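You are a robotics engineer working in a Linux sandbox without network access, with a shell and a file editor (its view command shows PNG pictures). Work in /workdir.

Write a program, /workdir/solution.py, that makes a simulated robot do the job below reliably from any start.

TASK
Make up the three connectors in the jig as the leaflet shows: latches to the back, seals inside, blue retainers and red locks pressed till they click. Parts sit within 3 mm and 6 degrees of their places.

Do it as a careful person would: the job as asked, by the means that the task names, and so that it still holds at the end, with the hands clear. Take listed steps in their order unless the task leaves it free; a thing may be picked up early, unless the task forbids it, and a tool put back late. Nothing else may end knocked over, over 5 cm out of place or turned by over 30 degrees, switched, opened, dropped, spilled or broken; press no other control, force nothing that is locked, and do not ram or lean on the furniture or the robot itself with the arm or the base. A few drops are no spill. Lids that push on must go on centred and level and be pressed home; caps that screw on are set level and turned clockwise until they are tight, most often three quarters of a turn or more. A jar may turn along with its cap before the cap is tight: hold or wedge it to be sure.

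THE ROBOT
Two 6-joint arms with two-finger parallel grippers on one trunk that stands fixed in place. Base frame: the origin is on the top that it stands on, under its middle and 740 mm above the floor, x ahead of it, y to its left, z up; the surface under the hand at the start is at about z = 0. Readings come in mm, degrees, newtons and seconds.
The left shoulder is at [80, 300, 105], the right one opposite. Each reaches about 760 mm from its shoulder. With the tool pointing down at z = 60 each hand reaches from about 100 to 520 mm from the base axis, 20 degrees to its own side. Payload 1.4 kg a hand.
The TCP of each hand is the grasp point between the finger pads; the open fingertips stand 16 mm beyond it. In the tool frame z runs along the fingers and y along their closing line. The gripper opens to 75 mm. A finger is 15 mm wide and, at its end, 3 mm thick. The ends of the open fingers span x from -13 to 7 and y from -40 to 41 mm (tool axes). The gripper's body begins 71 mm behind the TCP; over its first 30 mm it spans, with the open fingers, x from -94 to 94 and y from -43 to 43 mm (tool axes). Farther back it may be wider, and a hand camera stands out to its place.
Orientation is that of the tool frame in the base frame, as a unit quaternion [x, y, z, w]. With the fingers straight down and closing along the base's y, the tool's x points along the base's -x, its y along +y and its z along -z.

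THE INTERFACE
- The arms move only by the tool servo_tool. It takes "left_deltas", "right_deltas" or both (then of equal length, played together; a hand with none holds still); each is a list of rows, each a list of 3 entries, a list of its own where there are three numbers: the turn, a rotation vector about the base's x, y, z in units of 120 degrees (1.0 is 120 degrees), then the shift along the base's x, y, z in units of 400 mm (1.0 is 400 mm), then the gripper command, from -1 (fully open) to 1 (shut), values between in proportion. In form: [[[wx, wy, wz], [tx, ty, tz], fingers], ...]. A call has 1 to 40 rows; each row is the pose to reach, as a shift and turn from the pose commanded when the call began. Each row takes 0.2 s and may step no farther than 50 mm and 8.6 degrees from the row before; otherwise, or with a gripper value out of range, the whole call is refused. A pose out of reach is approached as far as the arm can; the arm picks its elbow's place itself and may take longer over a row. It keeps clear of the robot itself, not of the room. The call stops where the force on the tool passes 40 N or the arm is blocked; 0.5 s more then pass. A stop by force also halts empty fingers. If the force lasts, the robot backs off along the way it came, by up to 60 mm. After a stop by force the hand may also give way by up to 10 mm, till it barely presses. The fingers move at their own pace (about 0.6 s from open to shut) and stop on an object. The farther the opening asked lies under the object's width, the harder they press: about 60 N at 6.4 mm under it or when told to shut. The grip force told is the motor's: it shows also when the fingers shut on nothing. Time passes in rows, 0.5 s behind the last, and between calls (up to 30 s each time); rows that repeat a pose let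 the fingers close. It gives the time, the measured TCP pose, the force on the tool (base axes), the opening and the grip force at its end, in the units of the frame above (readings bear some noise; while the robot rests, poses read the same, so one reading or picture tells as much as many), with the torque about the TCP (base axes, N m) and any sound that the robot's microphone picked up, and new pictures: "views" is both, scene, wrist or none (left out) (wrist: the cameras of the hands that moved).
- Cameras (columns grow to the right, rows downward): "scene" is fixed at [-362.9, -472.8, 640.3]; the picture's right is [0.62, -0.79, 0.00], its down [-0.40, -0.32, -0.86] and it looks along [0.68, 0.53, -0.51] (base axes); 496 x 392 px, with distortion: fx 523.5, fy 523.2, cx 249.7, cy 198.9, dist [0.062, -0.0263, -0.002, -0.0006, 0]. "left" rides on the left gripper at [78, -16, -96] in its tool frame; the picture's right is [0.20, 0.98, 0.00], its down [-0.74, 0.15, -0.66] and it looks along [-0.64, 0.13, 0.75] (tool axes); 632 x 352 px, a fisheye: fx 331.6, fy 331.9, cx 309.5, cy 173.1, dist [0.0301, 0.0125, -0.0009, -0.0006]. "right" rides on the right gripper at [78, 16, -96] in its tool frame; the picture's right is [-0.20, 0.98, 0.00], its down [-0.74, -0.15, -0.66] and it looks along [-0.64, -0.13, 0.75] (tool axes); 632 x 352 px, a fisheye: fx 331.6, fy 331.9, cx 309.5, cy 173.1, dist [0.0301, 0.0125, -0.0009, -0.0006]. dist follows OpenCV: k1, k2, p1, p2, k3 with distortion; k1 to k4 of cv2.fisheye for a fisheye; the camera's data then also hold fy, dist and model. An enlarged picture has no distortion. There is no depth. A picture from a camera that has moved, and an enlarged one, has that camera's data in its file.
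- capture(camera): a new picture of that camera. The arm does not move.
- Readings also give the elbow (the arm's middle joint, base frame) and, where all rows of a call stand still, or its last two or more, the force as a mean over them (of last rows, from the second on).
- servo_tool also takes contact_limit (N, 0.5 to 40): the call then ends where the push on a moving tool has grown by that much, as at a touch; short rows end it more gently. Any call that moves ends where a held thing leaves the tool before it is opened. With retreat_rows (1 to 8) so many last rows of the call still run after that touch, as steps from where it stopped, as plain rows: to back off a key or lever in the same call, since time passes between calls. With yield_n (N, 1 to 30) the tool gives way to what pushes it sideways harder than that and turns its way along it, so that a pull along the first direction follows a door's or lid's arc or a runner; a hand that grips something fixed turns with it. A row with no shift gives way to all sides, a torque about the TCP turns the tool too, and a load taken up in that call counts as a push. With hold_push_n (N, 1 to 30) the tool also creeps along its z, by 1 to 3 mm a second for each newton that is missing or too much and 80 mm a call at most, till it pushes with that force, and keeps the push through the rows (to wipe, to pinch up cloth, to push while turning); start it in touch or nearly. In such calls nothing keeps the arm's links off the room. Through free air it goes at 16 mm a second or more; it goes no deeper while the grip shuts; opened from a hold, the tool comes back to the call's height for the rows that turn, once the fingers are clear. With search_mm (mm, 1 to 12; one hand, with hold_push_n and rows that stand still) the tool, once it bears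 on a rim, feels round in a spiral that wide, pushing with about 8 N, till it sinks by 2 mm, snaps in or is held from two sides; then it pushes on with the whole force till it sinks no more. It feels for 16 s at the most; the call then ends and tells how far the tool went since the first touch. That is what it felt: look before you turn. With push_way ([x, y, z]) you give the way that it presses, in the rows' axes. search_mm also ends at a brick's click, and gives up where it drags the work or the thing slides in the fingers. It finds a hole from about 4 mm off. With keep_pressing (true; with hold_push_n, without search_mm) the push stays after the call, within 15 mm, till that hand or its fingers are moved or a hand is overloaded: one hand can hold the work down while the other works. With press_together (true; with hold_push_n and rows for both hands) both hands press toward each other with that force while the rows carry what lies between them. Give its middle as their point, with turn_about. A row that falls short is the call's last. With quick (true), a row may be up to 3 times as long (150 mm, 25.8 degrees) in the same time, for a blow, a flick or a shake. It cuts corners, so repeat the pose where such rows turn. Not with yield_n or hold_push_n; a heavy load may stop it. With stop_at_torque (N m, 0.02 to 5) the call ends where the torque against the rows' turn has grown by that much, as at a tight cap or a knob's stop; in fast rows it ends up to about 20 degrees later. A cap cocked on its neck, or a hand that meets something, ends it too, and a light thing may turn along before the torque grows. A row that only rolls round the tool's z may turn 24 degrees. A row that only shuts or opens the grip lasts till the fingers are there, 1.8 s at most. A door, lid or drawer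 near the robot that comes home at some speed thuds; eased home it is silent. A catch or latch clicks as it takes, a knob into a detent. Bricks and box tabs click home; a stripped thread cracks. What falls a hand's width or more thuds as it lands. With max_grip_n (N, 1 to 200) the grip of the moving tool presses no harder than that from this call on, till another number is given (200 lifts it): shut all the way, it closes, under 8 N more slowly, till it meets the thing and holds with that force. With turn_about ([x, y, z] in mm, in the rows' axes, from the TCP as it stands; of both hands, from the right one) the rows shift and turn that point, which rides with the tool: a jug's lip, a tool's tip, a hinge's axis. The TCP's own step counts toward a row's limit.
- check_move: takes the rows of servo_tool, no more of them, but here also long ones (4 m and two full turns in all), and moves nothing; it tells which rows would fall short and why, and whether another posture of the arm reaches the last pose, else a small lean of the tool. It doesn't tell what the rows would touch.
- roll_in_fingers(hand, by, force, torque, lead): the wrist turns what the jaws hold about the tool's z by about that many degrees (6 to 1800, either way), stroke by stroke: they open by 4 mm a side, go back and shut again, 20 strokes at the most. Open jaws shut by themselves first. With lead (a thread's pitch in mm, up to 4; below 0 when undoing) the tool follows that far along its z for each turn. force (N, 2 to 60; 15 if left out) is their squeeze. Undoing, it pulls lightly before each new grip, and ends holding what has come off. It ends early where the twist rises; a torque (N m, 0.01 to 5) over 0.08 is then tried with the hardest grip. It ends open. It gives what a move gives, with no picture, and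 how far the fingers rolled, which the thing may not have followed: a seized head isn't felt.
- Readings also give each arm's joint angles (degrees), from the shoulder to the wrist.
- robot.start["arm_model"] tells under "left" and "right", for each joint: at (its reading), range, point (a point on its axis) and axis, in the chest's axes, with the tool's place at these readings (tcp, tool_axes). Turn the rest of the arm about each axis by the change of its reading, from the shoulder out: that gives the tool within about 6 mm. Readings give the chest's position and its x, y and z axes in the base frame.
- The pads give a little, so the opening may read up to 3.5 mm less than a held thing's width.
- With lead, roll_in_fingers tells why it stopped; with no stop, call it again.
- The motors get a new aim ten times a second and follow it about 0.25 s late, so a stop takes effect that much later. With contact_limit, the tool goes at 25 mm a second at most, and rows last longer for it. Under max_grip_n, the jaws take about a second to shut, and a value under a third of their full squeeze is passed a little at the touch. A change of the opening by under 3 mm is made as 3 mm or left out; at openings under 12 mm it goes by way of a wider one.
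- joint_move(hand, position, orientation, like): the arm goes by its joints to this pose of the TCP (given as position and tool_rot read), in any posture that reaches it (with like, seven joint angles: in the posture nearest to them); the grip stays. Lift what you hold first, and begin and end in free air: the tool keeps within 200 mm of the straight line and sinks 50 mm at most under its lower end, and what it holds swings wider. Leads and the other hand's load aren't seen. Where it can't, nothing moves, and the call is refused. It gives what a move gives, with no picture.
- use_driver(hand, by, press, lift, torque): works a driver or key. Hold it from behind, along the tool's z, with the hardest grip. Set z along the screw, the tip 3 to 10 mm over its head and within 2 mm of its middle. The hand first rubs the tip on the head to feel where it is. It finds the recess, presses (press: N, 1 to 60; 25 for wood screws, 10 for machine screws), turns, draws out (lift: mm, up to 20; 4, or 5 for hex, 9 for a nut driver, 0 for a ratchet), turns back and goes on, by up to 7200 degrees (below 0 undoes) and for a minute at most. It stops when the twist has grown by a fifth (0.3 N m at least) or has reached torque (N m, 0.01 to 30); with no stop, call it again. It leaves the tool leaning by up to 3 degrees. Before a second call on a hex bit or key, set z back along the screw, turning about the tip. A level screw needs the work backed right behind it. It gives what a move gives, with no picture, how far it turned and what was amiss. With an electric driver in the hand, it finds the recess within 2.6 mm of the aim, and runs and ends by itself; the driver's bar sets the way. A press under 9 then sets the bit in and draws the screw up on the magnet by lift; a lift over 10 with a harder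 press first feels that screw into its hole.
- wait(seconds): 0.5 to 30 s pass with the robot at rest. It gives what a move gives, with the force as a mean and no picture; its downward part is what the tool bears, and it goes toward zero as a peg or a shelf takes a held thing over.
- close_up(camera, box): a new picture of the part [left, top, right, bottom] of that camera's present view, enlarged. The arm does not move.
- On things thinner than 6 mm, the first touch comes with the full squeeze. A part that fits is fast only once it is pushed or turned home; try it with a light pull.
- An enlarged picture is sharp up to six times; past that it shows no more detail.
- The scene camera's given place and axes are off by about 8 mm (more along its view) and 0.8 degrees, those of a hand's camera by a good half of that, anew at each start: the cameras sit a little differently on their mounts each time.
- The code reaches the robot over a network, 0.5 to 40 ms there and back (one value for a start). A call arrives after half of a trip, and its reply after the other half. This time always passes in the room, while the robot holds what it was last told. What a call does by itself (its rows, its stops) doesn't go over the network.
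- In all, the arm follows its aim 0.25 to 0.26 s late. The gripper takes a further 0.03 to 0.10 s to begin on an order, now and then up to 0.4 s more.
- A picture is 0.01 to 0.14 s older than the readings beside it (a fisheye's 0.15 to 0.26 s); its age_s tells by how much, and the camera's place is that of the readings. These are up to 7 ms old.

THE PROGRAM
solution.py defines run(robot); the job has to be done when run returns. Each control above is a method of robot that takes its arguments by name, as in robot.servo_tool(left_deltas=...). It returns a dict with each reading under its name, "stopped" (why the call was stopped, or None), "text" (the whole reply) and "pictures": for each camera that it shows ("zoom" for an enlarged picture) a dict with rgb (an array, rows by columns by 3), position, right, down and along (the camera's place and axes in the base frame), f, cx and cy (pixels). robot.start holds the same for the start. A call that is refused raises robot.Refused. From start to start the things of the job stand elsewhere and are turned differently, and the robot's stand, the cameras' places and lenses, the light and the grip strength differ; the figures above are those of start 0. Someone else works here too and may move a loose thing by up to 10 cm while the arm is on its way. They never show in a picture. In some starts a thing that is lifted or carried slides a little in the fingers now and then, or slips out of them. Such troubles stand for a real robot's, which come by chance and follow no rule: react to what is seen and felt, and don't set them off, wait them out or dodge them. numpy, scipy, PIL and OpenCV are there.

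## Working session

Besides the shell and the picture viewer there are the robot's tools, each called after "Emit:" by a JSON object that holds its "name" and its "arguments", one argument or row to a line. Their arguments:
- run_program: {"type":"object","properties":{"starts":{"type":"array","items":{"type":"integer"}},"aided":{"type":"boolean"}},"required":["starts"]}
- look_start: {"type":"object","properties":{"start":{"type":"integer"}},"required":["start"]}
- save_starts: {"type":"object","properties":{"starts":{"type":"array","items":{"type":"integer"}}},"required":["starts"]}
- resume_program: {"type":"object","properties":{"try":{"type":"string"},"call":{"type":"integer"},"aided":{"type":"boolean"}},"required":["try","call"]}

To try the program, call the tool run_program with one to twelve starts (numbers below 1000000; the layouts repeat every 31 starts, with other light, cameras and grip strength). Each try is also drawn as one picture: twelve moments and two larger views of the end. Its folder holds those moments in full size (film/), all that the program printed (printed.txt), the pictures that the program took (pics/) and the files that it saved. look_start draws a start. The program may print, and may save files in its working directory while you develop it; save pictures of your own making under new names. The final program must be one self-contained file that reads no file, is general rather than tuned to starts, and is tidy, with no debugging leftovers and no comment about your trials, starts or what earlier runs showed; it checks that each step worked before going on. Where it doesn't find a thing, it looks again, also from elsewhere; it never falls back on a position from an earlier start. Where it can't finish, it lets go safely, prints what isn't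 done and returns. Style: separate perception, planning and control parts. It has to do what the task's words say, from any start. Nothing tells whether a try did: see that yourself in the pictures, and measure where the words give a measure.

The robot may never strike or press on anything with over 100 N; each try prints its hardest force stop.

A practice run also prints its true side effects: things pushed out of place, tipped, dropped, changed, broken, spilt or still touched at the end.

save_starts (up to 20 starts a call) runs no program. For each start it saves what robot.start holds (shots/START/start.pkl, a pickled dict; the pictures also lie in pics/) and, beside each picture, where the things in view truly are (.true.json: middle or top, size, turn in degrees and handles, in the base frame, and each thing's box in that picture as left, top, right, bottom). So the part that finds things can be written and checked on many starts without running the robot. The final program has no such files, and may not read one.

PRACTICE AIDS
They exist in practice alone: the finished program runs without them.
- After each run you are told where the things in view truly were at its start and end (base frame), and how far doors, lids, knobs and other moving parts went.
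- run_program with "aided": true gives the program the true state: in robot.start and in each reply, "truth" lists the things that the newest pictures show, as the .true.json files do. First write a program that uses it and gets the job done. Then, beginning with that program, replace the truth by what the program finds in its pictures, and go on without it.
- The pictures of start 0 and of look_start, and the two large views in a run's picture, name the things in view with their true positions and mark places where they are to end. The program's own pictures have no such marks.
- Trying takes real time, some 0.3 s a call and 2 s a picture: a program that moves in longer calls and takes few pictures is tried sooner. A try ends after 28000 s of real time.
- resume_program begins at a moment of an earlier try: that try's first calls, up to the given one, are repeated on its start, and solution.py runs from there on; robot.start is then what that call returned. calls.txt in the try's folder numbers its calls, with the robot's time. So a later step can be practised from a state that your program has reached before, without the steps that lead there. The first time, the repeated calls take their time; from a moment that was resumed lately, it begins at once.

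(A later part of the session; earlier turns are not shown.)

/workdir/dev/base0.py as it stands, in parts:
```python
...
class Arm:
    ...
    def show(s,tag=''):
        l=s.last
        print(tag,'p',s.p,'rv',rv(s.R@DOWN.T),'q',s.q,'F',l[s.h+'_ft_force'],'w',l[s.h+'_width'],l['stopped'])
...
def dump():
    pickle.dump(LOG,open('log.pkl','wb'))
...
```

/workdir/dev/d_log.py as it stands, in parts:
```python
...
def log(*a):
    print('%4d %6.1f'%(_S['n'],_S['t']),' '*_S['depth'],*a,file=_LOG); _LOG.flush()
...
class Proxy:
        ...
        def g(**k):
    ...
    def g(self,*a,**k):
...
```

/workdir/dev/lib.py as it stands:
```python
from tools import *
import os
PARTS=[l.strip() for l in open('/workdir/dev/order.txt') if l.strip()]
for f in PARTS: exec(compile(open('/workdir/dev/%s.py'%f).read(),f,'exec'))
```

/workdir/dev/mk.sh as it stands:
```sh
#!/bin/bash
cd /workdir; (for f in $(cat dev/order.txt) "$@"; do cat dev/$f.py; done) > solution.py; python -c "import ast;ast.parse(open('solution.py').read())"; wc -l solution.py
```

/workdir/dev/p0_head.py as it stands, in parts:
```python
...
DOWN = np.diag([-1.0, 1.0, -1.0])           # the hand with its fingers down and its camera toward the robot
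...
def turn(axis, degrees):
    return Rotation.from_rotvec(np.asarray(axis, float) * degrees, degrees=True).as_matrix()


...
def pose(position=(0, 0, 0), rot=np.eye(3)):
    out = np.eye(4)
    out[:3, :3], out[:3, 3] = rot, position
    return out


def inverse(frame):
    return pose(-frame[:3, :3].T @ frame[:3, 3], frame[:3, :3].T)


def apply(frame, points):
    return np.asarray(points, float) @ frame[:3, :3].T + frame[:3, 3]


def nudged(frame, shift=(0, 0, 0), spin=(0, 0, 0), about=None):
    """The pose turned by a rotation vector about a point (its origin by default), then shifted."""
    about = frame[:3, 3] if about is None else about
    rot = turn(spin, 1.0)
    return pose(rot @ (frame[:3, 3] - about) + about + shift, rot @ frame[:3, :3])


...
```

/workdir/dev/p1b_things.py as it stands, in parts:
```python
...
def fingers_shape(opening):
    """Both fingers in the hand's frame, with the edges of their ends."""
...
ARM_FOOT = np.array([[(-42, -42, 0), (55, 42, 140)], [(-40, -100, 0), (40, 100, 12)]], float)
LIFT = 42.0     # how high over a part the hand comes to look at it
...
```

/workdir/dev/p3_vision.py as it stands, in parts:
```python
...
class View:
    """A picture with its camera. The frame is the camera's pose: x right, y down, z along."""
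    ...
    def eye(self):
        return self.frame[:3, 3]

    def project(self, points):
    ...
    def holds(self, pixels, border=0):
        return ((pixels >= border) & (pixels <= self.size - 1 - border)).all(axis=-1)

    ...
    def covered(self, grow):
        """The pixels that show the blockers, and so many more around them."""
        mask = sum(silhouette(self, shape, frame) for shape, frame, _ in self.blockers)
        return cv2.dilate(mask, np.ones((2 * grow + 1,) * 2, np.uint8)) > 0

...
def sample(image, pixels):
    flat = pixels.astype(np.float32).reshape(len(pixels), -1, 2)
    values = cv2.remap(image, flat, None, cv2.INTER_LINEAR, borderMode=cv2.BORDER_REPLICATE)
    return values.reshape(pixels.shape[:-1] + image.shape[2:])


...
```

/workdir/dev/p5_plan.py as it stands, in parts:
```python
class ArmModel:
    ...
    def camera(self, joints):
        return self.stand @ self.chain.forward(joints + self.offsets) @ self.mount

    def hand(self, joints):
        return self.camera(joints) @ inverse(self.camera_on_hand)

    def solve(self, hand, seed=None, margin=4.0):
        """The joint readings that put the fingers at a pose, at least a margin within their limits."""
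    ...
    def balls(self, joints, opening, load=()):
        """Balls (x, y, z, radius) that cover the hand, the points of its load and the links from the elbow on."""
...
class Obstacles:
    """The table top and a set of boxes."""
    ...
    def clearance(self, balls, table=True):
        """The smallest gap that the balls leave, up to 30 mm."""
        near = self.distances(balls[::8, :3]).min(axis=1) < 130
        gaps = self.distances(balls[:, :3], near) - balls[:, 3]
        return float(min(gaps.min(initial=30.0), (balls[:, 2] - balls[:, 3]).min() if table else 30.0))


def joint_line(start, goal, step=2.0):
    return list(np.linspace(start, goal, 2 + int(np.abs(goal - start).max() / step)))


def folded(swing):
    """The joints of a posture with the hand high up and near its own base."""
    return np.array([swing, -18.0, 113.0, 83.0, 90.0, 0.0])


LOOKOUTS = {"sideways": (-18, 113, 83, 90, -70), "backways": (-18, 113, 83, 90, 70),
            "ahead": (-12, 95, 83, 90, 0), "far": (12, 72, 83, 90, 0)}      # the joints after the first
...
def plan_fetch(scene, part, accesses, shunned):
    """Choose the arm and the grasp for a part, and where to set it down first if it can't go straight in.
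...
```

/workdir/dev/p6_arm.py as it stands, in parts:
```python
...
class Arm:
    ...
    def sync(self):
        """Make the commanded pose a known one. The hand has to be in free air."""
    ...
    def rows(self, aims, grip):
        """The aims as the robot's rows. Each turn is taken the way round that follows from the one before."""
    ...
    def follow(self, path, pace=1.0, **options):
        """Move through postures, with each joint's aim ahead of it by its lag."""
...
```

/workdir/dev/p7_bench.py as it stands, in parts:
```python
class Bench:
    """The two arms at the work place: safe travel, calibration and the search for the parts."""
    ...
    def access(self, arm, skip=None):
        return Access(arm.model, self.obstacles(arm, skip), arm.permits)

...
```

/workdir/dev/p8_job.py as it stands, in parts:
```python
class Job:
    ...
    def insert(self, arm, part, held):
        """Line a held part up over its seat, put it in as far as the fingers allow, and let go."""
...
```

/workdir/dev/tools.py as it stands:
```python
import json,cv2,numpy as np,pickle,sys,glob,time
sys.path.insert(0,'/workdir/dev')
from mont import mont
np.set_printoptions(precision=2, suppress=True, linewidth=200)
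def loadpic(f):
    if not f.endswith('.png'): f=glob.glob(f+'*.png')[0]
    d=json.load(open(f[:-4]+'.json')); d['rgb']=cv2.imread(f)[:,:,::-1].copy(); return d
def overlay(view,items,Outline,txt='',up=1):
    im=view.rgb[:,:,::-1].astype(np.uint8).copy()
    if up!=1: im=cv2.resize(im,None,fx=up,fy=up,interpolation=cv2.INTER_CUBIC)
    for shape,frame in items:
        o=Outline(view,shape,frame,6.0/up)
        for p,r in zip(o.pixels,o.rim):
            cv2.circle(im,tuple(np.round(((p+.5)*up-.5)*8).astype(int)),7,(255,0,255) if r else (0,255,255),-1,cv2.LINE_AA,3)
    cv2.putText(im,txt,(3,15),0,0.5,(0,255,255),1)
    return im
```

```bash
cd /workdir; dmesg 2>/dev/null | tail -3; free -m; show(){ awk -v a=$2 -v b=$3 '$1>=a && $1<=b' runs/019_start$1/log.txt | grep -v "= push" | cut -c1-${4:-170}; }; show 0 355 402 | tail -22; echo; show 9 183 196 230| grep -v "^ \+File\|^    [a-z~^ ]"| tail -24
```

```text
               total        used        free      shared  buff/cache   available
Mem:            3984         347        3482          13         380        3637
Swap:              0           0           0
 358  476.4       ov87 track jig Fit(0.83/194 <[275.9 152.6  14.6] yaw-93.5 z[0.02 0.01 1.  ]>)
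 368  488.5       ov88 track jig Fit(0.70/187 <[276.3 151.5  14.4] yaw-93.1 z[ 0.02 -0.03  1.  ]>)
 373  493.4       ov89 track jig Fit(0.81/185 <[277.8 151.8  13.8] yaw-93.5 z[ 0.03 -0.    1.  ]>)
 378  498.5       ov90 track jig Fit(0.63/112 <[452.9  79.4  48.5] yaw-94.7 z[0.09 0.01 1.  ]>)
 383  501.3       ov91 track jig Fit(0.75/205 <[271.6 150.6  13.9] yaw-92.8 z[0.06 0.   1.  ]>)
 388  504.4       ov92 track jig Fit(0.70/198 <[274.3 153.4  13.1] yaw-93.0 z[ 0.03 -0.03  1.  ]>)
 393  507.2       ov93 track jig Fit(0.72/211 <[273.5 151.7  14.2] yaw-93.5 z[ 0.02 -0.01  1.  ]>)
 398  512.3       ov94 track jig Fit(0.68/171 <[275.9 148.2  14.7] yaw-93.5 z[ 0.02 -0.    1.  ]>)
 402  514.9   # TROUBLE the right arm could not be calibrated
 402  514.9   > recover

 183  261.1     < locate <[166.8 253.5   1. ] yaw83.5 z[ 0.02 -0.    1.  ]> ([155.0, 258.0, 5.0], 84.0, 0) hand z [ 0.03  0.35 -0.94]
 184  264.4       = set_fingers F [0.57, -0.88, 1.65] w 14.4 12.6
 185  266.3       = slide [-0.65  1.16 -0.6 ] [ 0.16 -0.01  0.  ] F [0.5, 0.7, -2.2] w 14.4 12.7
 186  266.3       ov51 track seal2 Fit(0.99/81 <[-5.4  0.3 18.1] yaw-0.1 z[ 0.35 -0.01 -0.94]>)
 186  266.3     < in_hand <[-5.4  0.3 18.1] yaw-0.1 z[ 0.35 -0.01 -0.94]> ([154.0, 259.0, 46.0], 84.0, 0) hand z [ 0.03  0.35 -0.94]
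 186  266.3    < pick <[-5.4  0.3 18.1] yaw-0.1 z[ 0.35 -0.01 -0.94]>
 186  266.3       truth ([154.0, 259.0, 46.0], 84.0, 0) ([282.0, 120.0, 31.0], -90.0, 0)
 186  266.3    > set_down left (seal, 2) <[-5.4  0.3 18.1] yaw-0.1 z[ 0.35 -0.01 -0.94]> <[187.3 150.5  -0. ] yaw0.0 z[0. 0. 1.]>
 186  266.3     > carry left (seal, 2) <[-5.4  0.3 18.1] yaw-0.1 z[ 0.35 -0.01 -0.94]> (<[187.3 150.5  -0. ] yaw0.0 z[0. 0. 1.]>) 42.00
 188  271.3     < carry 0
 189  271.3       ov52 track seal2 Fit(0.99/80 <[-5.4  0.3 18.1] yaw-0.2 z[ 0.35 -0.02 -0.94]>)
 189  271.3     < in_hand <[-5.4  0.3 18.1] yaw-0.2 z[ 0.35 -0.02 -0.94]> ([173.0, 157.0, 47.0], 0.0, 1) hand z [ 0.35  0.   -0.94]
 190  273.2       ! servo_tool None ["left hand out of reach, approached as far as the arm can: row 6 (row 6: the arm would meet the robot's body; short by 5.0 mm and 0.0 degrees)"] ['left hand out of reach, approached as far as t
 190  273.2   # TROUBLE the left arm was stopped: out of reach
 190  273.2   > recover
 191  275.0      = slide [ 0.46  2.41 -2.41] [ 0.96 -0.39 -0.86] F [1.6, 0.2, -2.0] w 14.4 13.1
 191  275.0    > set_down left (seal, 2) <[-5.4  0.3 18.1] yaw-0.2 z[ 0.35 -0.02 -0.94]> <[187.3 150.5   0. ] yaw-1.2 z[0. 0. 1.]>
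 191  275.0     > carry left (seal, 2) <[-5.4  0.3 18.1] yaw-0.2 z[ 0.35 -0.02 -0.94]> (<[187.3 150.5   0. ] yaw-1.2 z[0. 0. 1.]>) 42.00
 194  277.7     < carry 0
 195  277.7       ov53 track seal2 Fit(0.99/79 <[-5.4  0.3 18.1] yaw-0.2 z[ 0.35 -0.02 -0.94]>)
 195  277.7     < in_hand <[-5.4  0.3 18.1] yaw-0.2 z[ 0.35 -0.02 -0.94]> ([174.0, 156.0, 46.0], -1.0, 2) hand z [ 0.35  0.01 -0.94]
 196  279.2       ! servo_tool None ["left hand out of reach, approached as far as the arm can: row 4 (row 4: the arm would meet the robot's body; short by 5.0 mm and 0.0 degrees)"] ['left hand out of reach, approached as far as t
 196  279.2  Traceback (most recent call last):
 196  279.2  END real 537 cpu 65 pics 64
```

```bash
cd /workdir; cat > dev/show.sh <<'E'
#!/bin/bash
# show.sh run start from to [width]
awk -v a=$3 -v b=$4 '$1+0>=a && $1+0<=b' /workdir/runs/$1_start$2/log.txt | grep -v "= push\|^ \+File" | sed 's/  */ /g' | cut -c1-${5:-170}
E
chmod +x dev/show.sh; dev/show.sh 019 2 440 470 | tail -22; echo; dev/show.sh 019 6 386 396 | tail; echo; dev/show.sh 019 6 150 166| tail -8; echo; dev/show.sh 019 4 350 376 | tail -32
```

```text
 463 566.4 = slide [-1.58 -0.6 -3.19] [ 0.53 0.18 -0.09] F [1.3, -1.5, -3.3] w 0.4 0.1
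 464 568.1 ! servo_tool None ['hardest press of base, trunk or arm so far: 34 N', 'stops so far: 2'] ['hardest press of base, trunk or arm so far', 'stops so far']
 464 568.1 = set_fingers F [0.8, -0.47, -1.75] w 50.4 0.1
 464 568.1 > gap_to_seat left (retainer, 2)
 465 568.1 ov95 track housing2 Fit(0.83/90 <[255.8 66.5 12.6] yaw-90.4 z[-0. -0. 1.]>)
 465 568.1 # gap 0.99 151.44
 465 568.1 < gap_to_seat 0.83
 465 568.1 truth ([275.0, 70.0, 50.0], 90.0, 0) ([282.0, 70.0, 31.0], -90.0, 0)
 465 568.1 STATE 465
 465 568.1 > install (lock, 2)
 465 568.1 > fetch (lock, 2) Counter
 465 568.1 > survey ((lock, 2))
 467 568.1 # plan left 0 None
 467 568.1 > pick left (lock, 2)
 468 570.1 ! servo_tool None ['hardest press of base, trunk or arm so far: 34 N', 'stops so far: 2'] ['hardest press of base, trunk or arm so far', 'stops so far']
 468 570.1 = set_fingers F [-0.46, 1.48, -2.3] w 31.7 0.0
 468 570.1 # TROUBLE no free way for the left arm
 468 570.1 > recover
 469 572.9 ! servo_tool None ['hardest press of base, trunk or arm so far: 34 N', 'stops so far: 2'] ['hardest press of base, trunk or arm so far', 'stops so far']
 469 572.9 = set_fingers F [1.46, -0.51, -0.8] w 50.4 0.0
 469 572.9 > fetch (lock, 2) Counter
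 469 572.9 > survey ((lock, 2))

 392 537.1 > survey ((retainer, 1))
 393 537.1 # plan left -5 <[255.4 315.6 -0. ] yaw0.0 z[0. 0. 1.]>
 393 537.1 > pick left (retainer, 1)
 394 539.3 = set_fingers F [0.91, 0.16, -2.0] w 49.3 0.1
 394 539.3 # TROUBLE no free way for the left arm
 394 539.3 > recover
 395 543.0 = slide [-2.12 0.91 -1.35] [ 0.34 0.62 -0.1 ] F [1.1, 0.2, -2.8] w 49.3 0.2
 396 544.4 = set_fingers F [0.69, 0.08, -2.27] w 49.3 0.0
 396 544.4 > fetch (retainer, 1) Counter
 396 544.4 > survey ((retainer, 1))

 163 217.2 > pick left (housing, 0)
 164 219.4 = set_fingers F [0.19, 0.7, -2.0] w 50.2 0.1
 164 219.4 # TROUBLE no free way for the left arm
 164 219.4 > recover
 165 222.1 = slide [-0.92 2.03 -2.24] [ 0.31 0.16 -0.05] F [0.4, 0.1, -4.7] w 50.2 0.0
 166 223.4 = set_fingers F [0.22, -0.12, -2.75] w 50.2 0.0
 166 223.4 > fetch (housing, 0) Counter
 166 223.4 > survey ((housing, 0))

 371 514.8 ov119 track lock2 Fit(0.73/42 <[-12.5 0. 32.6] yaw90.2 z[ 0.2 0. -0.98]>)
 371 514.8 ov120 track lock2 Fit(0.77/42 <[-12.5 0.1 32.7] yaw90.0 z[ 0.2 -0. -0.98]>)
 371 514.8 ov121 track lock2 Fit(0.76/42 <[-12.6 0.1 32.8] yaw90.0 z[ 0.2 -0. -0.98]>)
 371 514.8 ov122 track lock2 Fit(0.17/55 <[-3.7 0.3 33.9] yaw89.8 z[-0.21 -0.01 -0.98]>)
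 371 514.8 ov123 track lock2 Fit(0.24/46 <[-1. 0.3 34.6] yaw89.5 z[-0.43 -0.01 -0.9 ]>)
 371 514.8 ov124 track lock2 Fit(0.19/62 <[ 5. 0.3 29.3] yaw89.9 z[-0.64 -0. -0.77]>)
 371 514.8 ov125 track lock2 Fit(-0.02/56 <[ 2.4 -1.7 29. ] yaw89.7 z[-0.63 0. -0.77]>)
 371 514.8 ov126 track lock2 Fit(0.20/43 <[11.5 0.1 21.6] yaw90.1 z[-0.89 -0. -0.46]>)
 371 514.8 < in_hand <[-12.3 0. 32.4] yaw90.0 z[ 0.21 -0. -0.98]> ([314.0, 126.0, 35.0], 90.0, 11) hand z [ 0. 0.04 -1. ]
 371 514.8 < turn_lock <[-12.3 0. 32.4] yaw90.0 z[ 0.21 -0. -0.98]>
 371 514.8 > insert left (lock, 2) <[-12.3 0. 32.4] yaw90.0 z[ 0.21 -0. -0.98]>
 371 514.8 > carry left (lock, 2) <[-12.3 0. 32.4] yaw90.0 z[ 0.21 -0. -0.98]> (<[313.8 65.9 48.5] yaw-90.6 z[0. 0. 1.]>, <[313.8 65.9 48.5] yaw89.4 z[0. 0. 1.]>) 24
 371 514.8 # TROUBLE the large lock can't be brought there as it is held
 371 514.8 > recover
 372 517.2 = slide [ 0.52 1.21 -3.11] [ 0.47 0.57 -0.02] F [-1.1, -0.4, -2.6] w 17.8 24.7
 372 517.2 > set_down left (lock, 2) <[-12.3 0. 32.4] yaw90.0 z[ 0.21 -0. -0.98]> <[195.3 12.1 -0.2] yaw119.0 z[-0. -0. 1.]>
 372 517.2 > carry left (lock, 2) <[-12.3 0. 32.4] yaw90.0 z[ 0.21 -0. -0.98]> (<[195.3 12.1 -0.2] yaw119.0 z[-0. -0. 1.]>) 42.00
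 374 521.6 < carry 0
 375 521.6 ov127 track lock2 Fit(0.66/45 <[-12.7 0.2 32.9] yaw89.9 z[ 0.2 -0.01 -0.98]>)
 375 521.6 ov128 track lock2 Fit(0.23/45 <[-26.1 -0.3 14.6] yaw90.1 z[ 0.98 0. -0.19]>)
 375 521.6 ov129 track lock2 Fit(0.54/48 <[-15.4 -0.5 12.3] yaw90.5 z[ 0.8 0.01 -0.6 ]>)
 375 521.6 ov130 track lock2 Fit(-0.32/30 <[-24.9 0. 24.2] yaw89.9 z[ 0.77 -0. -0.64]>)
 375 521.6 ov131 track lock2 Fit(0.07/15 <[-21.1 0. 27.9] yaw89.9 z[ 0.57 -0. -0.82]>)
 375 521.6 ov132 track lock2 Fit(0.45/46 <[-7.6 -0. 20.8] yaw90.0 z[ 0.37 0. -0.93]>)
 375 521.6 ov133 track lock2 Fit(0.66/45 <[-12.9 0.2 33.3] yaw89.7 z[ 0.2 -0.01 -0.98]>)
 375 521.6 ov134 track lock2 Fit(0.66/44 <[-12.8 0.2 33.2] yaw89.9 z[ 0.2 -0. -0.98]>)
 375 521.6 ov135 track lock2 Fit(0.13/55 <[-3.9 -0.1 33.7] yaw90.0 z[-0.18 0. -0.98]>)
 375 521.6 ov136 track lock2 Fit(0.14/45 <[-8.6 -0.5 28. ] yaw90.3 z[-0.33 0.01 -0.95]>)
 375 521.6 ov137 track lock2 Fit(0.11/63 <[ 4.4 -0. 30. ] yaw90.0 z[-0.62 0. -0.78]>)
 375 521.6 ov138 track lock2 Fit(-0.06/46 <[-4. -1.5 21.9] yaw89.9 z[-0.7 0.01 -0.71]>)
 375 521.6 Traceback (most recent call last):
 375 521.6 END real 771 cpu 97 pics 108
```

```bash
cd /workdir; grep -n "hardest\|stops so" runs/019_start2/log.txt | head -3 | cut -c1-250; grep -l "hardest" runs/019_*/log.txt; n=$(grep "hardest" runs/019_start2/log.txt | head -1 | awk '{print $1}'); dev/show.sh 019 2 $((n-6)) $((n+2)) 260; echo; dev/show.sh 019 4 345 371 | grep "swing\|in_hand\|slide\|set_f\|descend"; grep -h "# swing" runs/019_start[67]/log.txt | sed 's/  */ /g'; grep -h "< turn_lock" runs/019_*/log.txt
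```

```text
35: 181  194.1     ! servo_tool stopped in row 14 (left hand): the arm was blocked (forearm on something outside); the commanded pose is now the measured one ['the left forearm leant on something, up to 34 N', 'hardest press of base, trunk or arm so 
36: 183  194.8     ! joint_move None ['hardest press of base, trunk or arm so far: 34 N', 'stops so far: 1'] ['hardest press of base, trunk or arm so far', 'stops so far']
37: 185  196.0     ! servo_tool stopped in row 4 (left hand): the arm was blocked; the commanded pose is now the measured one ['the left forearm leant on something, up to 33 N', 'hardest press of base, trunk or arm so far: 34 N', 'stops so far: 2', '
runs/019_start2/log.txt
 181 194.1 ! servo_tool stopped in row 14 (left hand): the arm was blocked (forearm on something outside); the commanded pose is now the measured one ['the left forearm leant on something, up to 34 N', 'hardest press of base, trunk or arm so far: 34 N', 'stops
 183 194.8 ! joint_move None ['hardest press of base, trunk or arm so far: 34 N', 'stops so far: 1'] ['hardest press of base, trunk or arm so far', 'stops so far']

 346 474.2 = descend [1.57 1.06 1.06] [ 0.13 -0.02 -0.08] F [0.3, 1.8, 3.8] w 32.5 0.1
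 348 477.6 = set_fingers F [-0.52, 0.68, 4.22] w 17.8 15.2
 349 479.7 = slide [-0.17 -1.5 -1.69] [-0.16 0.48 0.05] F [-0.7, -0.6, -2.1] w 17.8 15.5
 350 479.7 < in_hand <[14.4 0.1 24.1] yaw90.0 z[-0.83 -0. -0.56]> ([266.0, 374.0, 44.0], -149.0, 90) hand z [ 0.23 -0.41 -0.88]
 355 493.5 = descend [0.6 0.02 0.07] [-0.11 -0.06 0.24] F [0.1, 0.3, 2.2] w 17.8 14.8
 356 495.5 = set_fingers F [-0.24, 0.96, 1.35] w 18.2 7.1
 357 496.6 = slide [ 1.53 0.86 -2.91] [ 0.38 0.07 -0.01] F [3.0, -2.0, -0.1] w 18.2 6.6
 358 497.9 # swing 1.80 55 [-1.13 2.3 -7.86]
 359 498.8 # swing 2.30 55 [-0.82 1.73 -7.85]
 360 499.7 # swing 2.80 51 [-1.2 1.85 -7.95]
 361 500.6 # swing 2.80 51 [-1.2 1.85 -7.95]
 362 501.6 # swing 3.30 46 [-1.58 1.93 -8.35]
 363 502.5 # swing 3.30 42 [-1.72 1.84 -8.26]
 364 503.4 # swing 3.30 39 [-1.67 1.89 -7.97]
 365 504.3 # swing 3.80 27 [-2.13 1.54 -8.23]
 366 505.3 # swing 3.80 6 [-3.56 1.9 -9.91]
 367 509.8 # swing 3.80 -14 [-4.08 1.68 -7.39]
 368 511.5 = slide [-0.68 0.81 -1.79] [ 0.26 -0.03 0.13] F [-4.1, 2.1, -0.9] w 18.2 6.7
 369 513.4 = set_fingers F [-4.7, 1.75, -0.98] w 17.8 25.1
 370 514.8 = slide [ 0.59 1.14 -2.21] [ 0.35 0.22 -0.1 ] F [0.3, -1.2, -3.1] w 17.8 24.5
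 371 514.8 < in_hand <[-12.3 0. 32.4] yaw90.0 z[ 0.21 -0. -0.98]> ([314.0, 126.0, 35.0], 90.0, 11) hand z [ 0. 0.04 -1. ]
 299 411.5 # swing 1.80 68 [ 0.71 1.77 -6.06]
 300 412.4 # swing 2.30 67 [ 0.9 1.9 -6.17]
 301 413.4 # swing 2.80 66 [ 1.36 1.78 -6.27]
 302 414.3 # swing 3.30 60 [ 1.49 1.83 -7.13]
 303 415.2 # swing 3.30 58 [ 1.58 1.72 -6.92]
 304 416.1 # swing 3.80 52 [ 1.46 1.66 -7.33]
 305 417.1 # swing 3.80 43 [ 1.14 1.62 -7.79]
 306 418.0 # swing 3.80 20 [-0.12 1.62 -9.89]
 307 421.3 # swing 3.80 -6 [-1.75 1.66 -7.96]
 323 405.9 # swing 1.80 56 [-0.29 2.77 -5.43]
 324 406.9 # swing 2.30 56 [-0.2 2.27 -5.42]
 325 407.8 # swing 2.80 55 [-0.58 1.87 -5.69]
 326 408.7 # swing 3.30 52 [-0.89 1.69 -6.01]
 327 409.6 # swing 3.80 50 [-0.9 1.72 -6.03]
 328 410.6 # swing 4.30 44 [-0.63 1.6 -6.57]
 329 411.5 # swing 4.30 38 [-0.66 1.65 -6.73]
 330 412.4 # swing 4.30 28 [-0.63 1.68 -7.39]
 331 413.9 # swing 4.30 2 [ 0.75 1.62 -8.39]
 371  514.8    < turn_lock <[-12.3   0.   32.4] yaw90.0 z[ 0.21 -0.   -0.98]>
 311  426.4    < turn_lock <[-8.6 -0.1 34.9] yaw90.4 z[ 0.07  0.01 -1.  ]>
 335  419.1    < turn_lock <[-6.1 -0.  35.6] yaw91.6 z[-0.11  0.   -0.99]>
```

```bash
cd /workdir; ls runs/019_start2/*.pkl; dev/show.sh 019 2 120 200 150 | grep -v "identify" | head -20; sed -n 176,186p runs/019_start2/calls.txt; cat > dev/st.py <<'E'
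from lib import *
class FakeRobot:
    class Refused(Exception): pass
    def __init__(s,start): s.start=start
def load(f):
    st=pickle.load(open(f,'rb')); bench=Bench(FakeRobot(st['start'])); vars(bench.scene).update(st['scene'])
    for n,a in bench.arms.items():
        vars(a).update(st['arms'][n]); vars(a.model).update(st['models'][n]); a.permits=lambda *x:True
    return bench
E
python - <<'E'
import sys; sys.path.insert(0,'/workdir/dev')
from st import *
b=load(sorted(glob.glob('/workdir/runs/019_start2/state_*.pkl'))[-1]); a=b.arms['left']
print(b.scene.leaflet, a.chain.limits.T)
part=('lock',2); plan=plan_fetch(b.scene,part,{'left':b.access(a,part)},Counter()); g=plan[2]
j=a.model.solve(nudged(b.scene.parts[part]@g.frame,LIFT*Z),margin=1); print(a.joints,j)
a.opening=g.opening; c=b.clearance(a,floor=32)
print([round(c(x),1) for x in np.linspace(j,folded(j[0])*(1,1,1,1,1,0)+(0,0,0,0,0,j[5]),30)])
E
```

```text
runs/019_start2/state_318.pkl
runs/019_start2/state_343.pkl
runs/019_start2/state_367.pkl
runs/019_start2/state_392.pkl
runs/019_start2/state_416.pkl
runs/019_start2/state_465.pkl
 181 194.1 ! servo_tool stopped in row 14 (left hand): the arm was blocked (forearm on something outside); the commanded pose is now the measured one 
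 183 194.8 ! joint_move None ['hardest press of base, trunk or arm so far: 34 N', 'stops so far: 1'] ['hardest press of base, trunk or arm so far', 's
 185 196.0 ! servo_tool stopped in row 4 (left hand): the arm was blocked; the commanded pose is now the measured one ['the left forearm leant on some
 187 196.8 ! joint_move None ['hardest press of base, trunk or arm so far: 34 N', 'stops so far: 2'] ['hardest press of base, trunk or arm so far', 's
 189 199.5 ! servo_tool None ['the left forearm leant on something, up to 5 N', 'hardest press of base, trunk or arm so far: 34 N', 'stops so far: 2']
 193 201.7 ! servo_tool None ['hardest press of base, trunk or arm so far: 34 N', 'stops so far: 2'] ['hardest press of base, trunk or arm so far', 's
 197 203.8 ! servo_tool None ['hardest press of base, trunk or arm so far: 34 N', 'stops so far: 2'] ['hardest press of base, trunk or arm so far', 's
176 188.9 s check_move
177 190.8 s servo_tool
178 190.9 s capture
179 190.9 s check_move
180 191.0 s check_move
181 194.1 s servo_tool
182 194.1 s check_move
183 194.8 s joint_move
184 194.9 s check_move
185 196.0 s servo_tool
186 196.1 s check_move
[[ -0.25   0.84   0.48 441.97]
 [ -0.97  -0.22  -0.12 206.37]
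 [  0.    -0.5    0.87   0.  ]
 [  0.     0.     0.     1.  ]] [[-148.  -88.    2.  -88.    2. -118.]
 [ 173.  118.  175.   88.  178.  118.]]
[43.93 13.71 92.37 69.85 90.72 44.13] [144.11  -0.72 130.86  69.58 106.37 -29.47]
[np.float64(11.8), np.float64(14.3), np.float64(16.9), np.float64(19.5), np.float64(22.2), np.float64(24.9), np.float64(27.7), 30.0, 30.0, 30.0, 30.0, 30.0, 30.0, 30.0, 30.0, 30.0, 30.0, 30.0, 30.0, 30.0, 30.0, 30.0, 30.0, 30.0, 30.0, 30.0, 30.0, 30.0, 30.0, 30.0]
```

```bash
cd /workdir; ls runs/019_start2/film | head -20; ls runs/019_start2/pics | sed -n '70,100p' | tr '\n' ' '; dev/show.sh 019 2 60 181 120 | tail -22
```

```text
00_0s.png
01_25s.png
02_53s.png
03_104s.png
04_137s.png
05_172s.png
06_206s.png
07_258s.png
08_327s.png
09_407s.png
10_509s.png
11_605s.png
097_zoom.png 098_zoom.json 098_zoom.png 103_left.json 103_left.png 104_zoom.json 104_zoom.png 105_zoom.json 105_zoom.png 106_zoom.json 106_zoom.png 108_zoom.json 108_zoom.png 112_left.json 112_left.png 113_zoom.json 113_zoom.png 118_left.json 118_left.png 119_zoom.json 119_zoom.png 120_zoom.json 120_zoom.png 124_left.json 124_left.png 125_zoom.json 125_zoom.png 129_left.json 129_left.png 134_left.json 134_left.png  65 107.9 > survey ((housing, 2), (housing, 1), (housing, 0), (seal, 2), (retainer, 2), (lock, 2))
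 71 116.7 ov10 identify housing1 Fit(0.18/206 <[-74.2 332.9 0.3] yaw42.6 z[-0. 0. 1.]>)
 72 116.7 ov11 identify lock1 Fit(0.99/36 <[191.2 45.7 4.2] yaw-2.9 z[-0.05 -1. -0. ]>)
 73 116.7 ov12 identify lock2 Fit(1.00/63 <[ 28.2 181.1 5.6] yaw-87.3 z[-1. -0.05 0.01]>)
 74 116.7 ov13 identify retainer2 Fit(0.99/157 <[131.2 18.5 2.4] yaw3.9 z[0.01 0.02 1. ]>)
 79 121.8 ov14 identify housing1 Fit(0.81/69 <[191.5 228.3 -0.2] yaw56.3 z[0.01 0.01 1. ]>)
 80 121.8 ov15 identify housing0 Fit(0.21/181 <[275.5 157.7 -0.2] yaw94.0 z[-0. 0. 1.]>)
 81 121.8 ov16 identify housing1 Fit(0.93/255 <[195.2 176.1 0.4] yaw168.2 z[0.01 0. 1. ]>)
 82 121.8 ov17 identify housing0 Fit(0.20/225 <[ 49.2 188.1 -0. ] yaw91.7 z[-0.01 0.02 1. ]>)
 83 121.8 ov18 identify housing0 Fit(0.20/243 <[ 49. 188. -0.1] yaw91.7 z[-0.01 0.02 1. ]>)
 84 121.8 ov19 identify housing1 Fit(0.26/203 <[-98.7 223.7 -2.5] yaw0.4 z[-0.01 0. 1. ]>)
 89 133.2 ov20 identify housing2 Fit(0.89/253 <[193.6 232.3 0.3] yaw56.2 z[0.01 0. 1. ]>)
 90 133.2 ov21 identify housing0 Fit(0.12/204 <[ 55.5 257.8 0. ] yaw100.6 z[-0. 0.01 1. ]>)
 91 133.2 ov22 identify housing2 Fit(0.10/303 <[ 17.5 194.7 -0.5] yaw1.1 z[ 0.01 -0. 1. ]>)
 92 133.2 ov23 identify seal0 Fit(1.00/69 <[351.3 209.6 -1.9] yaw30.2 z[0. 0. 1.]>)
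 97 140.7 ov24 identify housing2 Fit(0.22/287 <[ 66.8 247.3 -0.8] yaw89.7 z[ 0.01 -0.01 1. ]>)
 102 144.1 ov25 identify housing0 Fit(0.93/230 <[350.6 437.7 -0.8] yaw110.4 z[ 0. -0. 1.]>)
 103 144.1 ov26 identify seal1 Fit(0.97/85 <[237.3 445.1 0.1] yaw108.5 z[ 0.01 -0. 1. ]>)
 108 148.5 ov27 identify seal2 Fit(0.98/128 <[158.6 457.7 1.5] yaw158.6 z[ 0. -0. 1.]>)
 141 166.8 ov28 identify retainer1 Fit(0.99/96 <[ 187.2 -157.8 1.1] yaw46.8 z[0.01 0.01 1. ]>)
 154 174.3 ov29 identify retainer0 Fit(0.99/81 <[ 341.9 -140.1 -1.1] yaw39.6 z[ 0.02 -0. 1. ]>)
 181 194.1 ! servo_tool stopped in row 14 (left hand): the arm was blocked (forearm on something outside); the commanded
```

View /workdir/runs/019_start2/film.png

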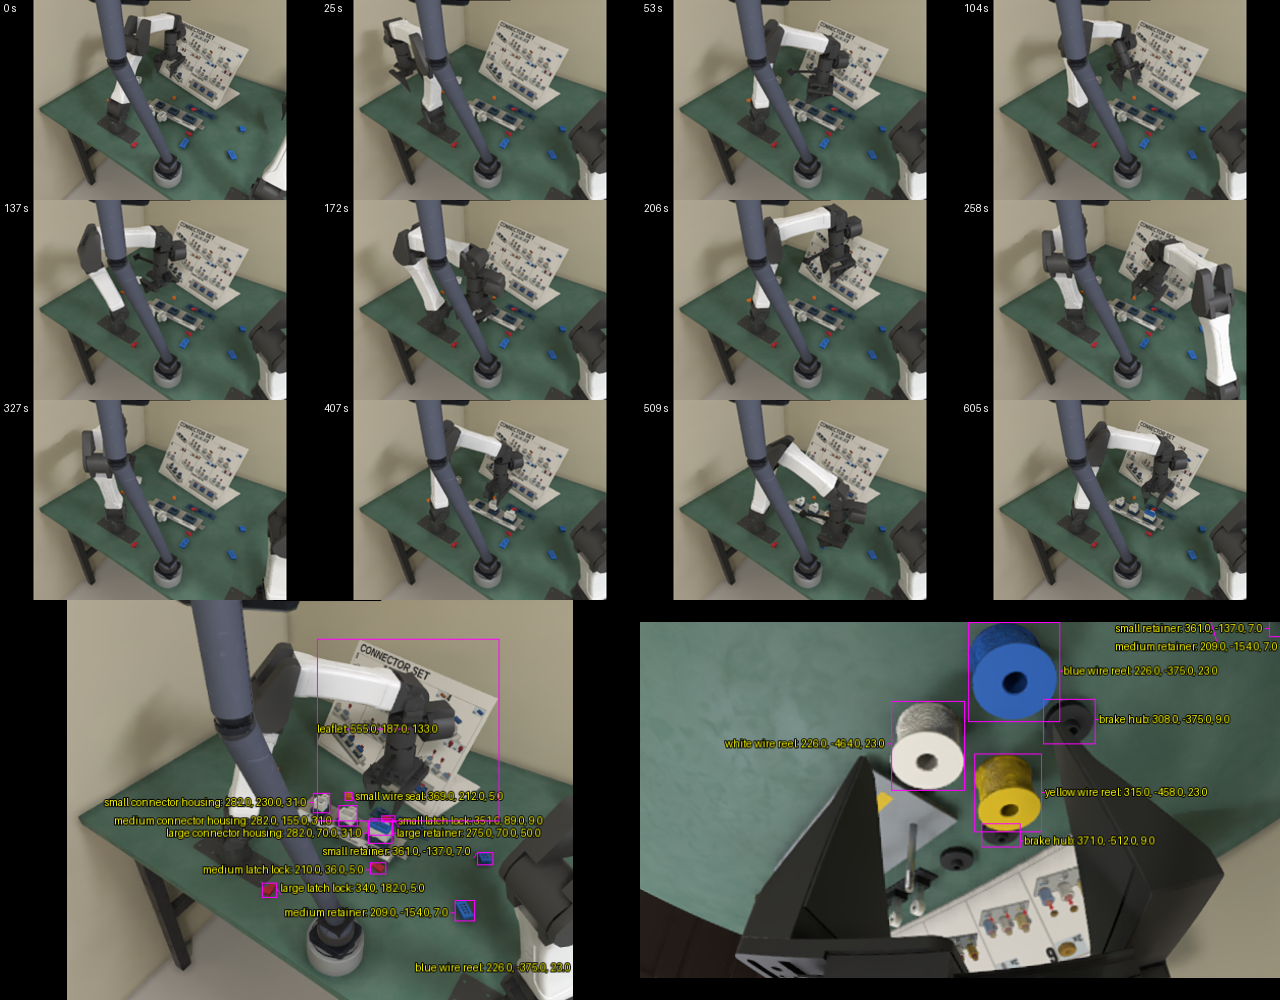

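```bash
cd /workdir; python - <<'E'
import sys; sys.path.insert(0,'/workdir/dev')
from st import *
b=load(sorted(glob.glob('/workdir/runs/019_start2/state_*.pkl'))[0]); a=b.arms['left']
for f in sorted(glob.glob('/workdir/runs/019_start2/pics/*_left.png')):
    n=int(f.split('/')[-1][:3])
    if 160<n<215:
        v=View(loadpic(f)); j=a.chain.solve(v.frame@inverse(a.model.given_mount),folded(0)); print(n,j.round(0) if j is not None else None, v.eye.round(0))
for s in (-90,-65,-40):
    j=np.r_[s,LOOKOUTS['far']]; B=a.model.balls(j,75); print(s,B[-9:,:3].round(0).tolist(), B[:,1].max())
E
sed -n 179,190p runs/019_start2/calls.txt | tr '\n' ';'
```

```text
164 [ 60. -12.  95.  83.  90.   1.] [102. 190. 283.]
169 [ 85. -18. 113.  83.  90.  70.] [-46. 125. 251.]
173 [ 60. -18. 114.  83.  90.  70.] [ 38.  98. 245.]
178 [ 35. -18. 114.  83.  90.  70.] [126. 108. 248.]
183 [ 10. -18. 113.  83.  90.  70.] [203. 153. 248.]
187 [-15. -18. 113.  83.  90.  70.] [252. 226. 251.]
191 [-40. -18. 113.  83.  90.  69.] [261. 314. 249.]
195 [-65. -17. 112.  83.  90.  69.] [239. 403. 251.]
199 [-90. -18. 113.  83.  90.  70.] [180. 465. 250.]
212 [-40.  12.  72.  82.  90.   0.] [244. 433. 279.]
-90 [[61.0, 373.0, 359.0], [61.0, 420.0, 377.0], [61.0, 467.0, 394.0], [61.0, 514.0, 412.0], [61.0, 562.0, 429.0], [61.0, 609.0, 447.0], [61.0, 660.0, 380.0], [61.0, 626.0, 339.0], [62.0, 626.0, 326.0]] 683.1533372951543
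-65 [[92.0, 366.0, 359.0], [112.0, 408.0, 376.0], [133.0, 451.0, 394.0], [153.0, 494.0, 411.0], [173.0, 537.0, 429.0], [193.0, 580.0, 446.0], [214.0, 626.0, 380.0], [200.0, 595.0, 339.0], [201.0, 595.0, 325.0]] 673.0722621749981
-40 [[118.0, 346.0, 359.0], [155.0, 376.0, 376.0], [191.0, 407.0, 393.0], [227.0, 437.0, 411.0], [264.0, 467.0, 428.0], [300.0, 497.0, 446.0], [338.0, 530.0, 379.0], [313.0, 509.0, 338.0], [313.0, 508.0, 324.0]] 592.7587969530707
179 190.9 s check_move;180 191.0 s check_move;181 194.1 s servo_tool;182 194.1 s check_move;183 194.8 s joint_move;184 194.9 s check_move;185 196.0 s servo_tool;186 196.1 s check_move;187 196.8 s joint_move;188 196.8 s check_move;189 199.5 s servo_tool;190 199.5 s capture;
```

```bash
cd /workdir; python - <<'E'
import sys; sys.path.insert(0,'/workdir/dev')
from st import *
ims=[]
for s in (2,6,7):
    b=load(sorted(glob.glob('/workdir/runs/019_start%d/state_*.pkl'%s))[0]); a=b.arms['left']
    xs,ys=np.meshgrid(np.arange(-700,500,3.),np.arange(600,-600,-3.))
    grid=apply(pose((*b.scene.jig[:2,3],0),b.scene.jig[:3,:3]),np.stack([xs,ys,0*xs],-1))
    acc=np.zeros(grid.shape); 
    fs=sorted(glob.glob('/workdir/runs/019_start%d/pics/*_left.png'%s))[1:8]
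    for f in fs:
        v=View(loadpic(f)); j=a.chain.solve(v.frame@inverse(a.model.given_mount),folded(0))
        if j is None: continue
        v.frame=a.model.camera(j); v.blockers=[(fingers_shape(75),a.model.hand(j),0.8)]
        px=v.project(grid.reshape(-1,3)).reshape(*grid.shape[:2],2)
        ok=v.holds(px)&(sample(v.covered(4).astype(np.float32),px)==0)&(px[...,1]<0.84*v.size[1])
        acc[ok]=sample(v.rgb,px)[ok]
    v=View(loadpic('/workdir/shots/%d/pics/000_scene.png'%s))
    px=v.project(grid.reshape(-1,3)).reshape(*grid.shape[:2],2); sc=sample(v.rgb,px)*v.holds(px)[...,None]
    out=[]
    for im in (acc,sc):
        im=np.ascontiguousarray(im[:,:,::-1].astype(np.uint8))
        for x in range(-700,500,100): cv2.line(im,((x+700)//3,0),((x+700)//3,399),(0,255,255) if x==0 else (90,90,90),1)
        for y in range(-600,600,100): cv2.line(im,(0,(600-y)//3),(399,(600-y)//3),(0,255,255) if y==0 else (90,90,90),1)
        for base in b.scene.bases:
            p=apply(inverse(b.scene.jig),base); cv2.circle(im,(int((p[0]+700)/3),int((600-p[1])/3)),8,(0,0,255),2)
        out.append(im)
    ims.append(np.vstack(out))
cv2.imwrite('/workdir/dev/o.png',np.hstack(ims))
E
```

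```text
(no output)
```

View /workdir/dev/o.png

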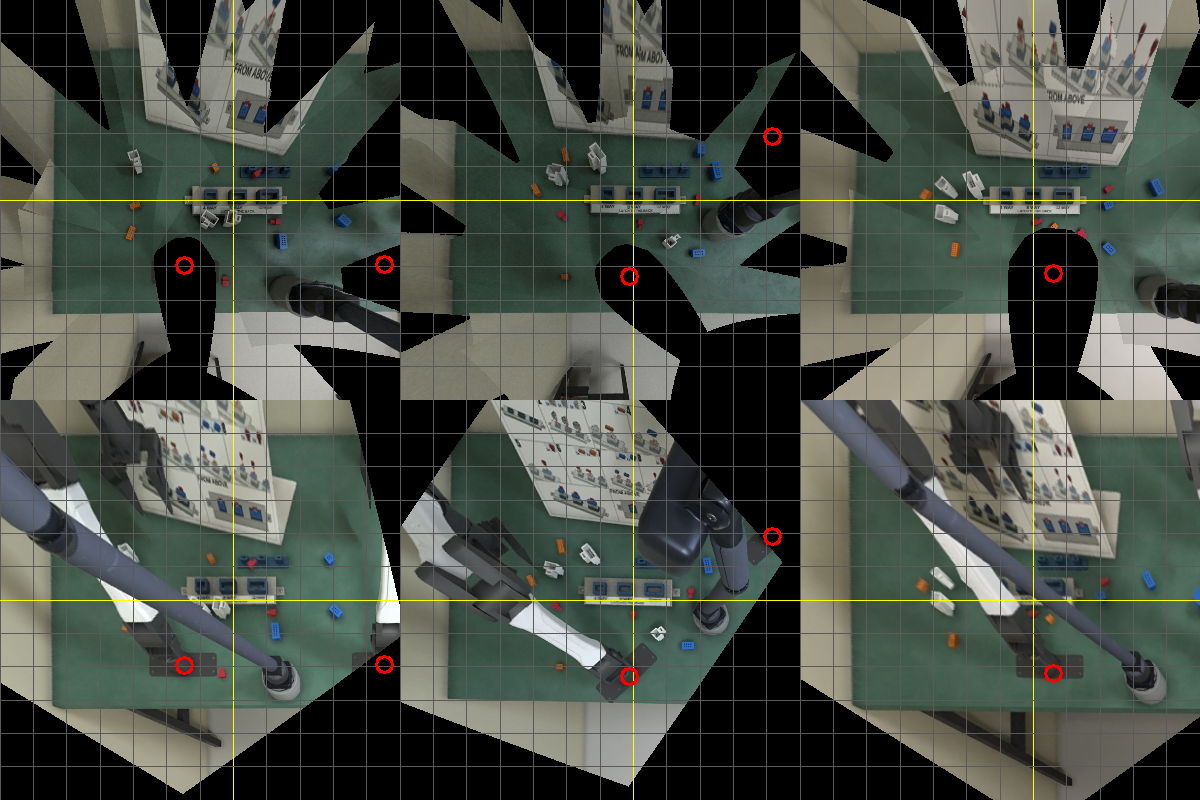

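```bash
cd /workdir; python - <<'E'
import sys; sys.path.insert(0,'/workdir/dev')
from st import *
b=load(sorted(glob.glob('/workdir/runs/019_start2/state_*.pkl'))[0]); a=b.arms['left']
ims=[]
fs=['/workdir/shots/2/pics/000_scene.png','/workdir/shots/6/pics/000_scene.png']+sorted(glob.glob('/workdir/runs/019_start2/pics/*_left.png'))[1:3]
for f in fs:
    v=View(loadpic(f))
    if 'left' in f:
        j=a.chain.solve(v.frame@inverse(a.model.given_mount),folded(90)); v.frame=a.model.camera(j)
    im=v.rgb[:,:,::-1].astype(np.uint8).copy()
    for z in range(0,701,100):
        for x in range(-200,51,50):
            p=v.project([x,0,z])[0].astype(int); cv2.circle(im,tuple(p),2,(0,255,255) if x else (0,0,255),-1)
        p=v.project([50,0,z])[0].astype(int); cv2.putText(im,str(z),tuple(p),0,0.4,(0,255,255))
    ims.append(cv2.copyMakeBorder(im,0,392-im.shape[0],0,632-im.shape[1],0))
cv2.imwrite('/workdir/dev/o.png',np.vstack([np.hstack(ims[:2]),np.hstack(ims[2:])]))
E
```

```text
(no output)
```

View /workdir/dev/o.png

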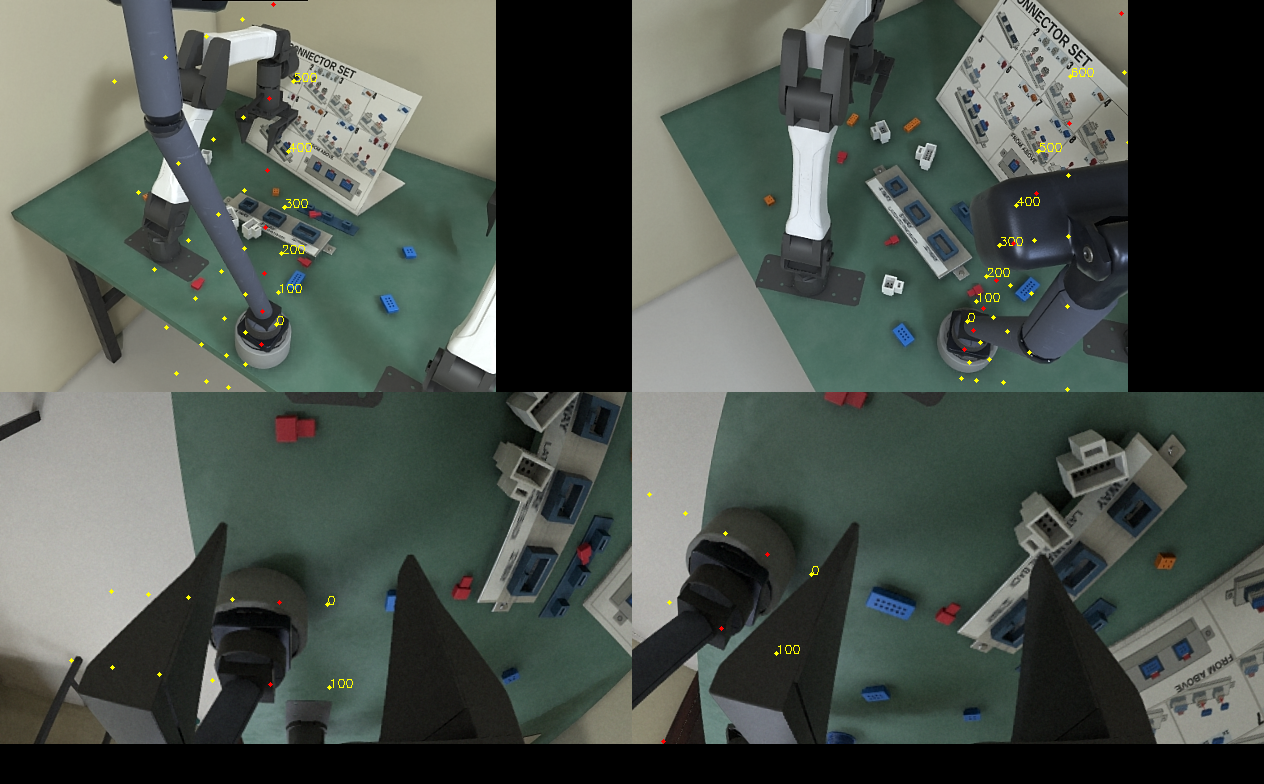

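```bash
cd /workdir; cat > dev/e4.py <<'E'

import pickle
def run(robot):
    bench=Bench(robot); arm=bench.arms['left']; arm.sync(); arm.follow([folded(arm.joints[0])]); arm.follow([folded(0)])
    rng=np.random.default_rng(int(abs(robot.start['left_position'][0])*10)); out=[]
    obs=Obstacles([(ARM_FOOT,pose((*arm.model.base[:2],0)))],[])
    while len(out)<1300:
        r,b=rng.uniform(70,270),np.radians(rng.uniform(-150,100))
        p=np.array([80+r*np.cos(b),300+r*np.sin(b),rng.uniform(18,70)])
        rot=turn(Z,rng.uniform(0,360))@DOWN@turn(Y,rng.choice([0,rng.uniform(-38,38)]))
        j=arm.model.solve(pose(p,rot),margin=2)
        op=rng.uniform(15,60)
        if j is None or obs.clearance(arm.model.balls(j,op))<0: continue
        above=[np.r_[folded(x[0])[:5],x[5]] for x in (arm.aim,j)]
        route=above+[j]
        aims=[aim for a,b in zip([arm.aim]+route,route) for aim in joint_line(a,b,6.0)[1:]]
        picks=np.unique(np.linspace(0,len(aims)-1,40).round().astype(int))
        try: t=robot.check_move(**arm.rows([aims[i] for i in picks],1-op/37.5))['text']
        except robot.Refused as e: t='REFUSED '+str(e)
        out.append((j,op,[aims[i] for i in picks],t))
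    pickle.dump((robot.start,out),open('samples.pkl','wb'))
E
dev/mk.sh e4
```

```text
1761 solution.py
```

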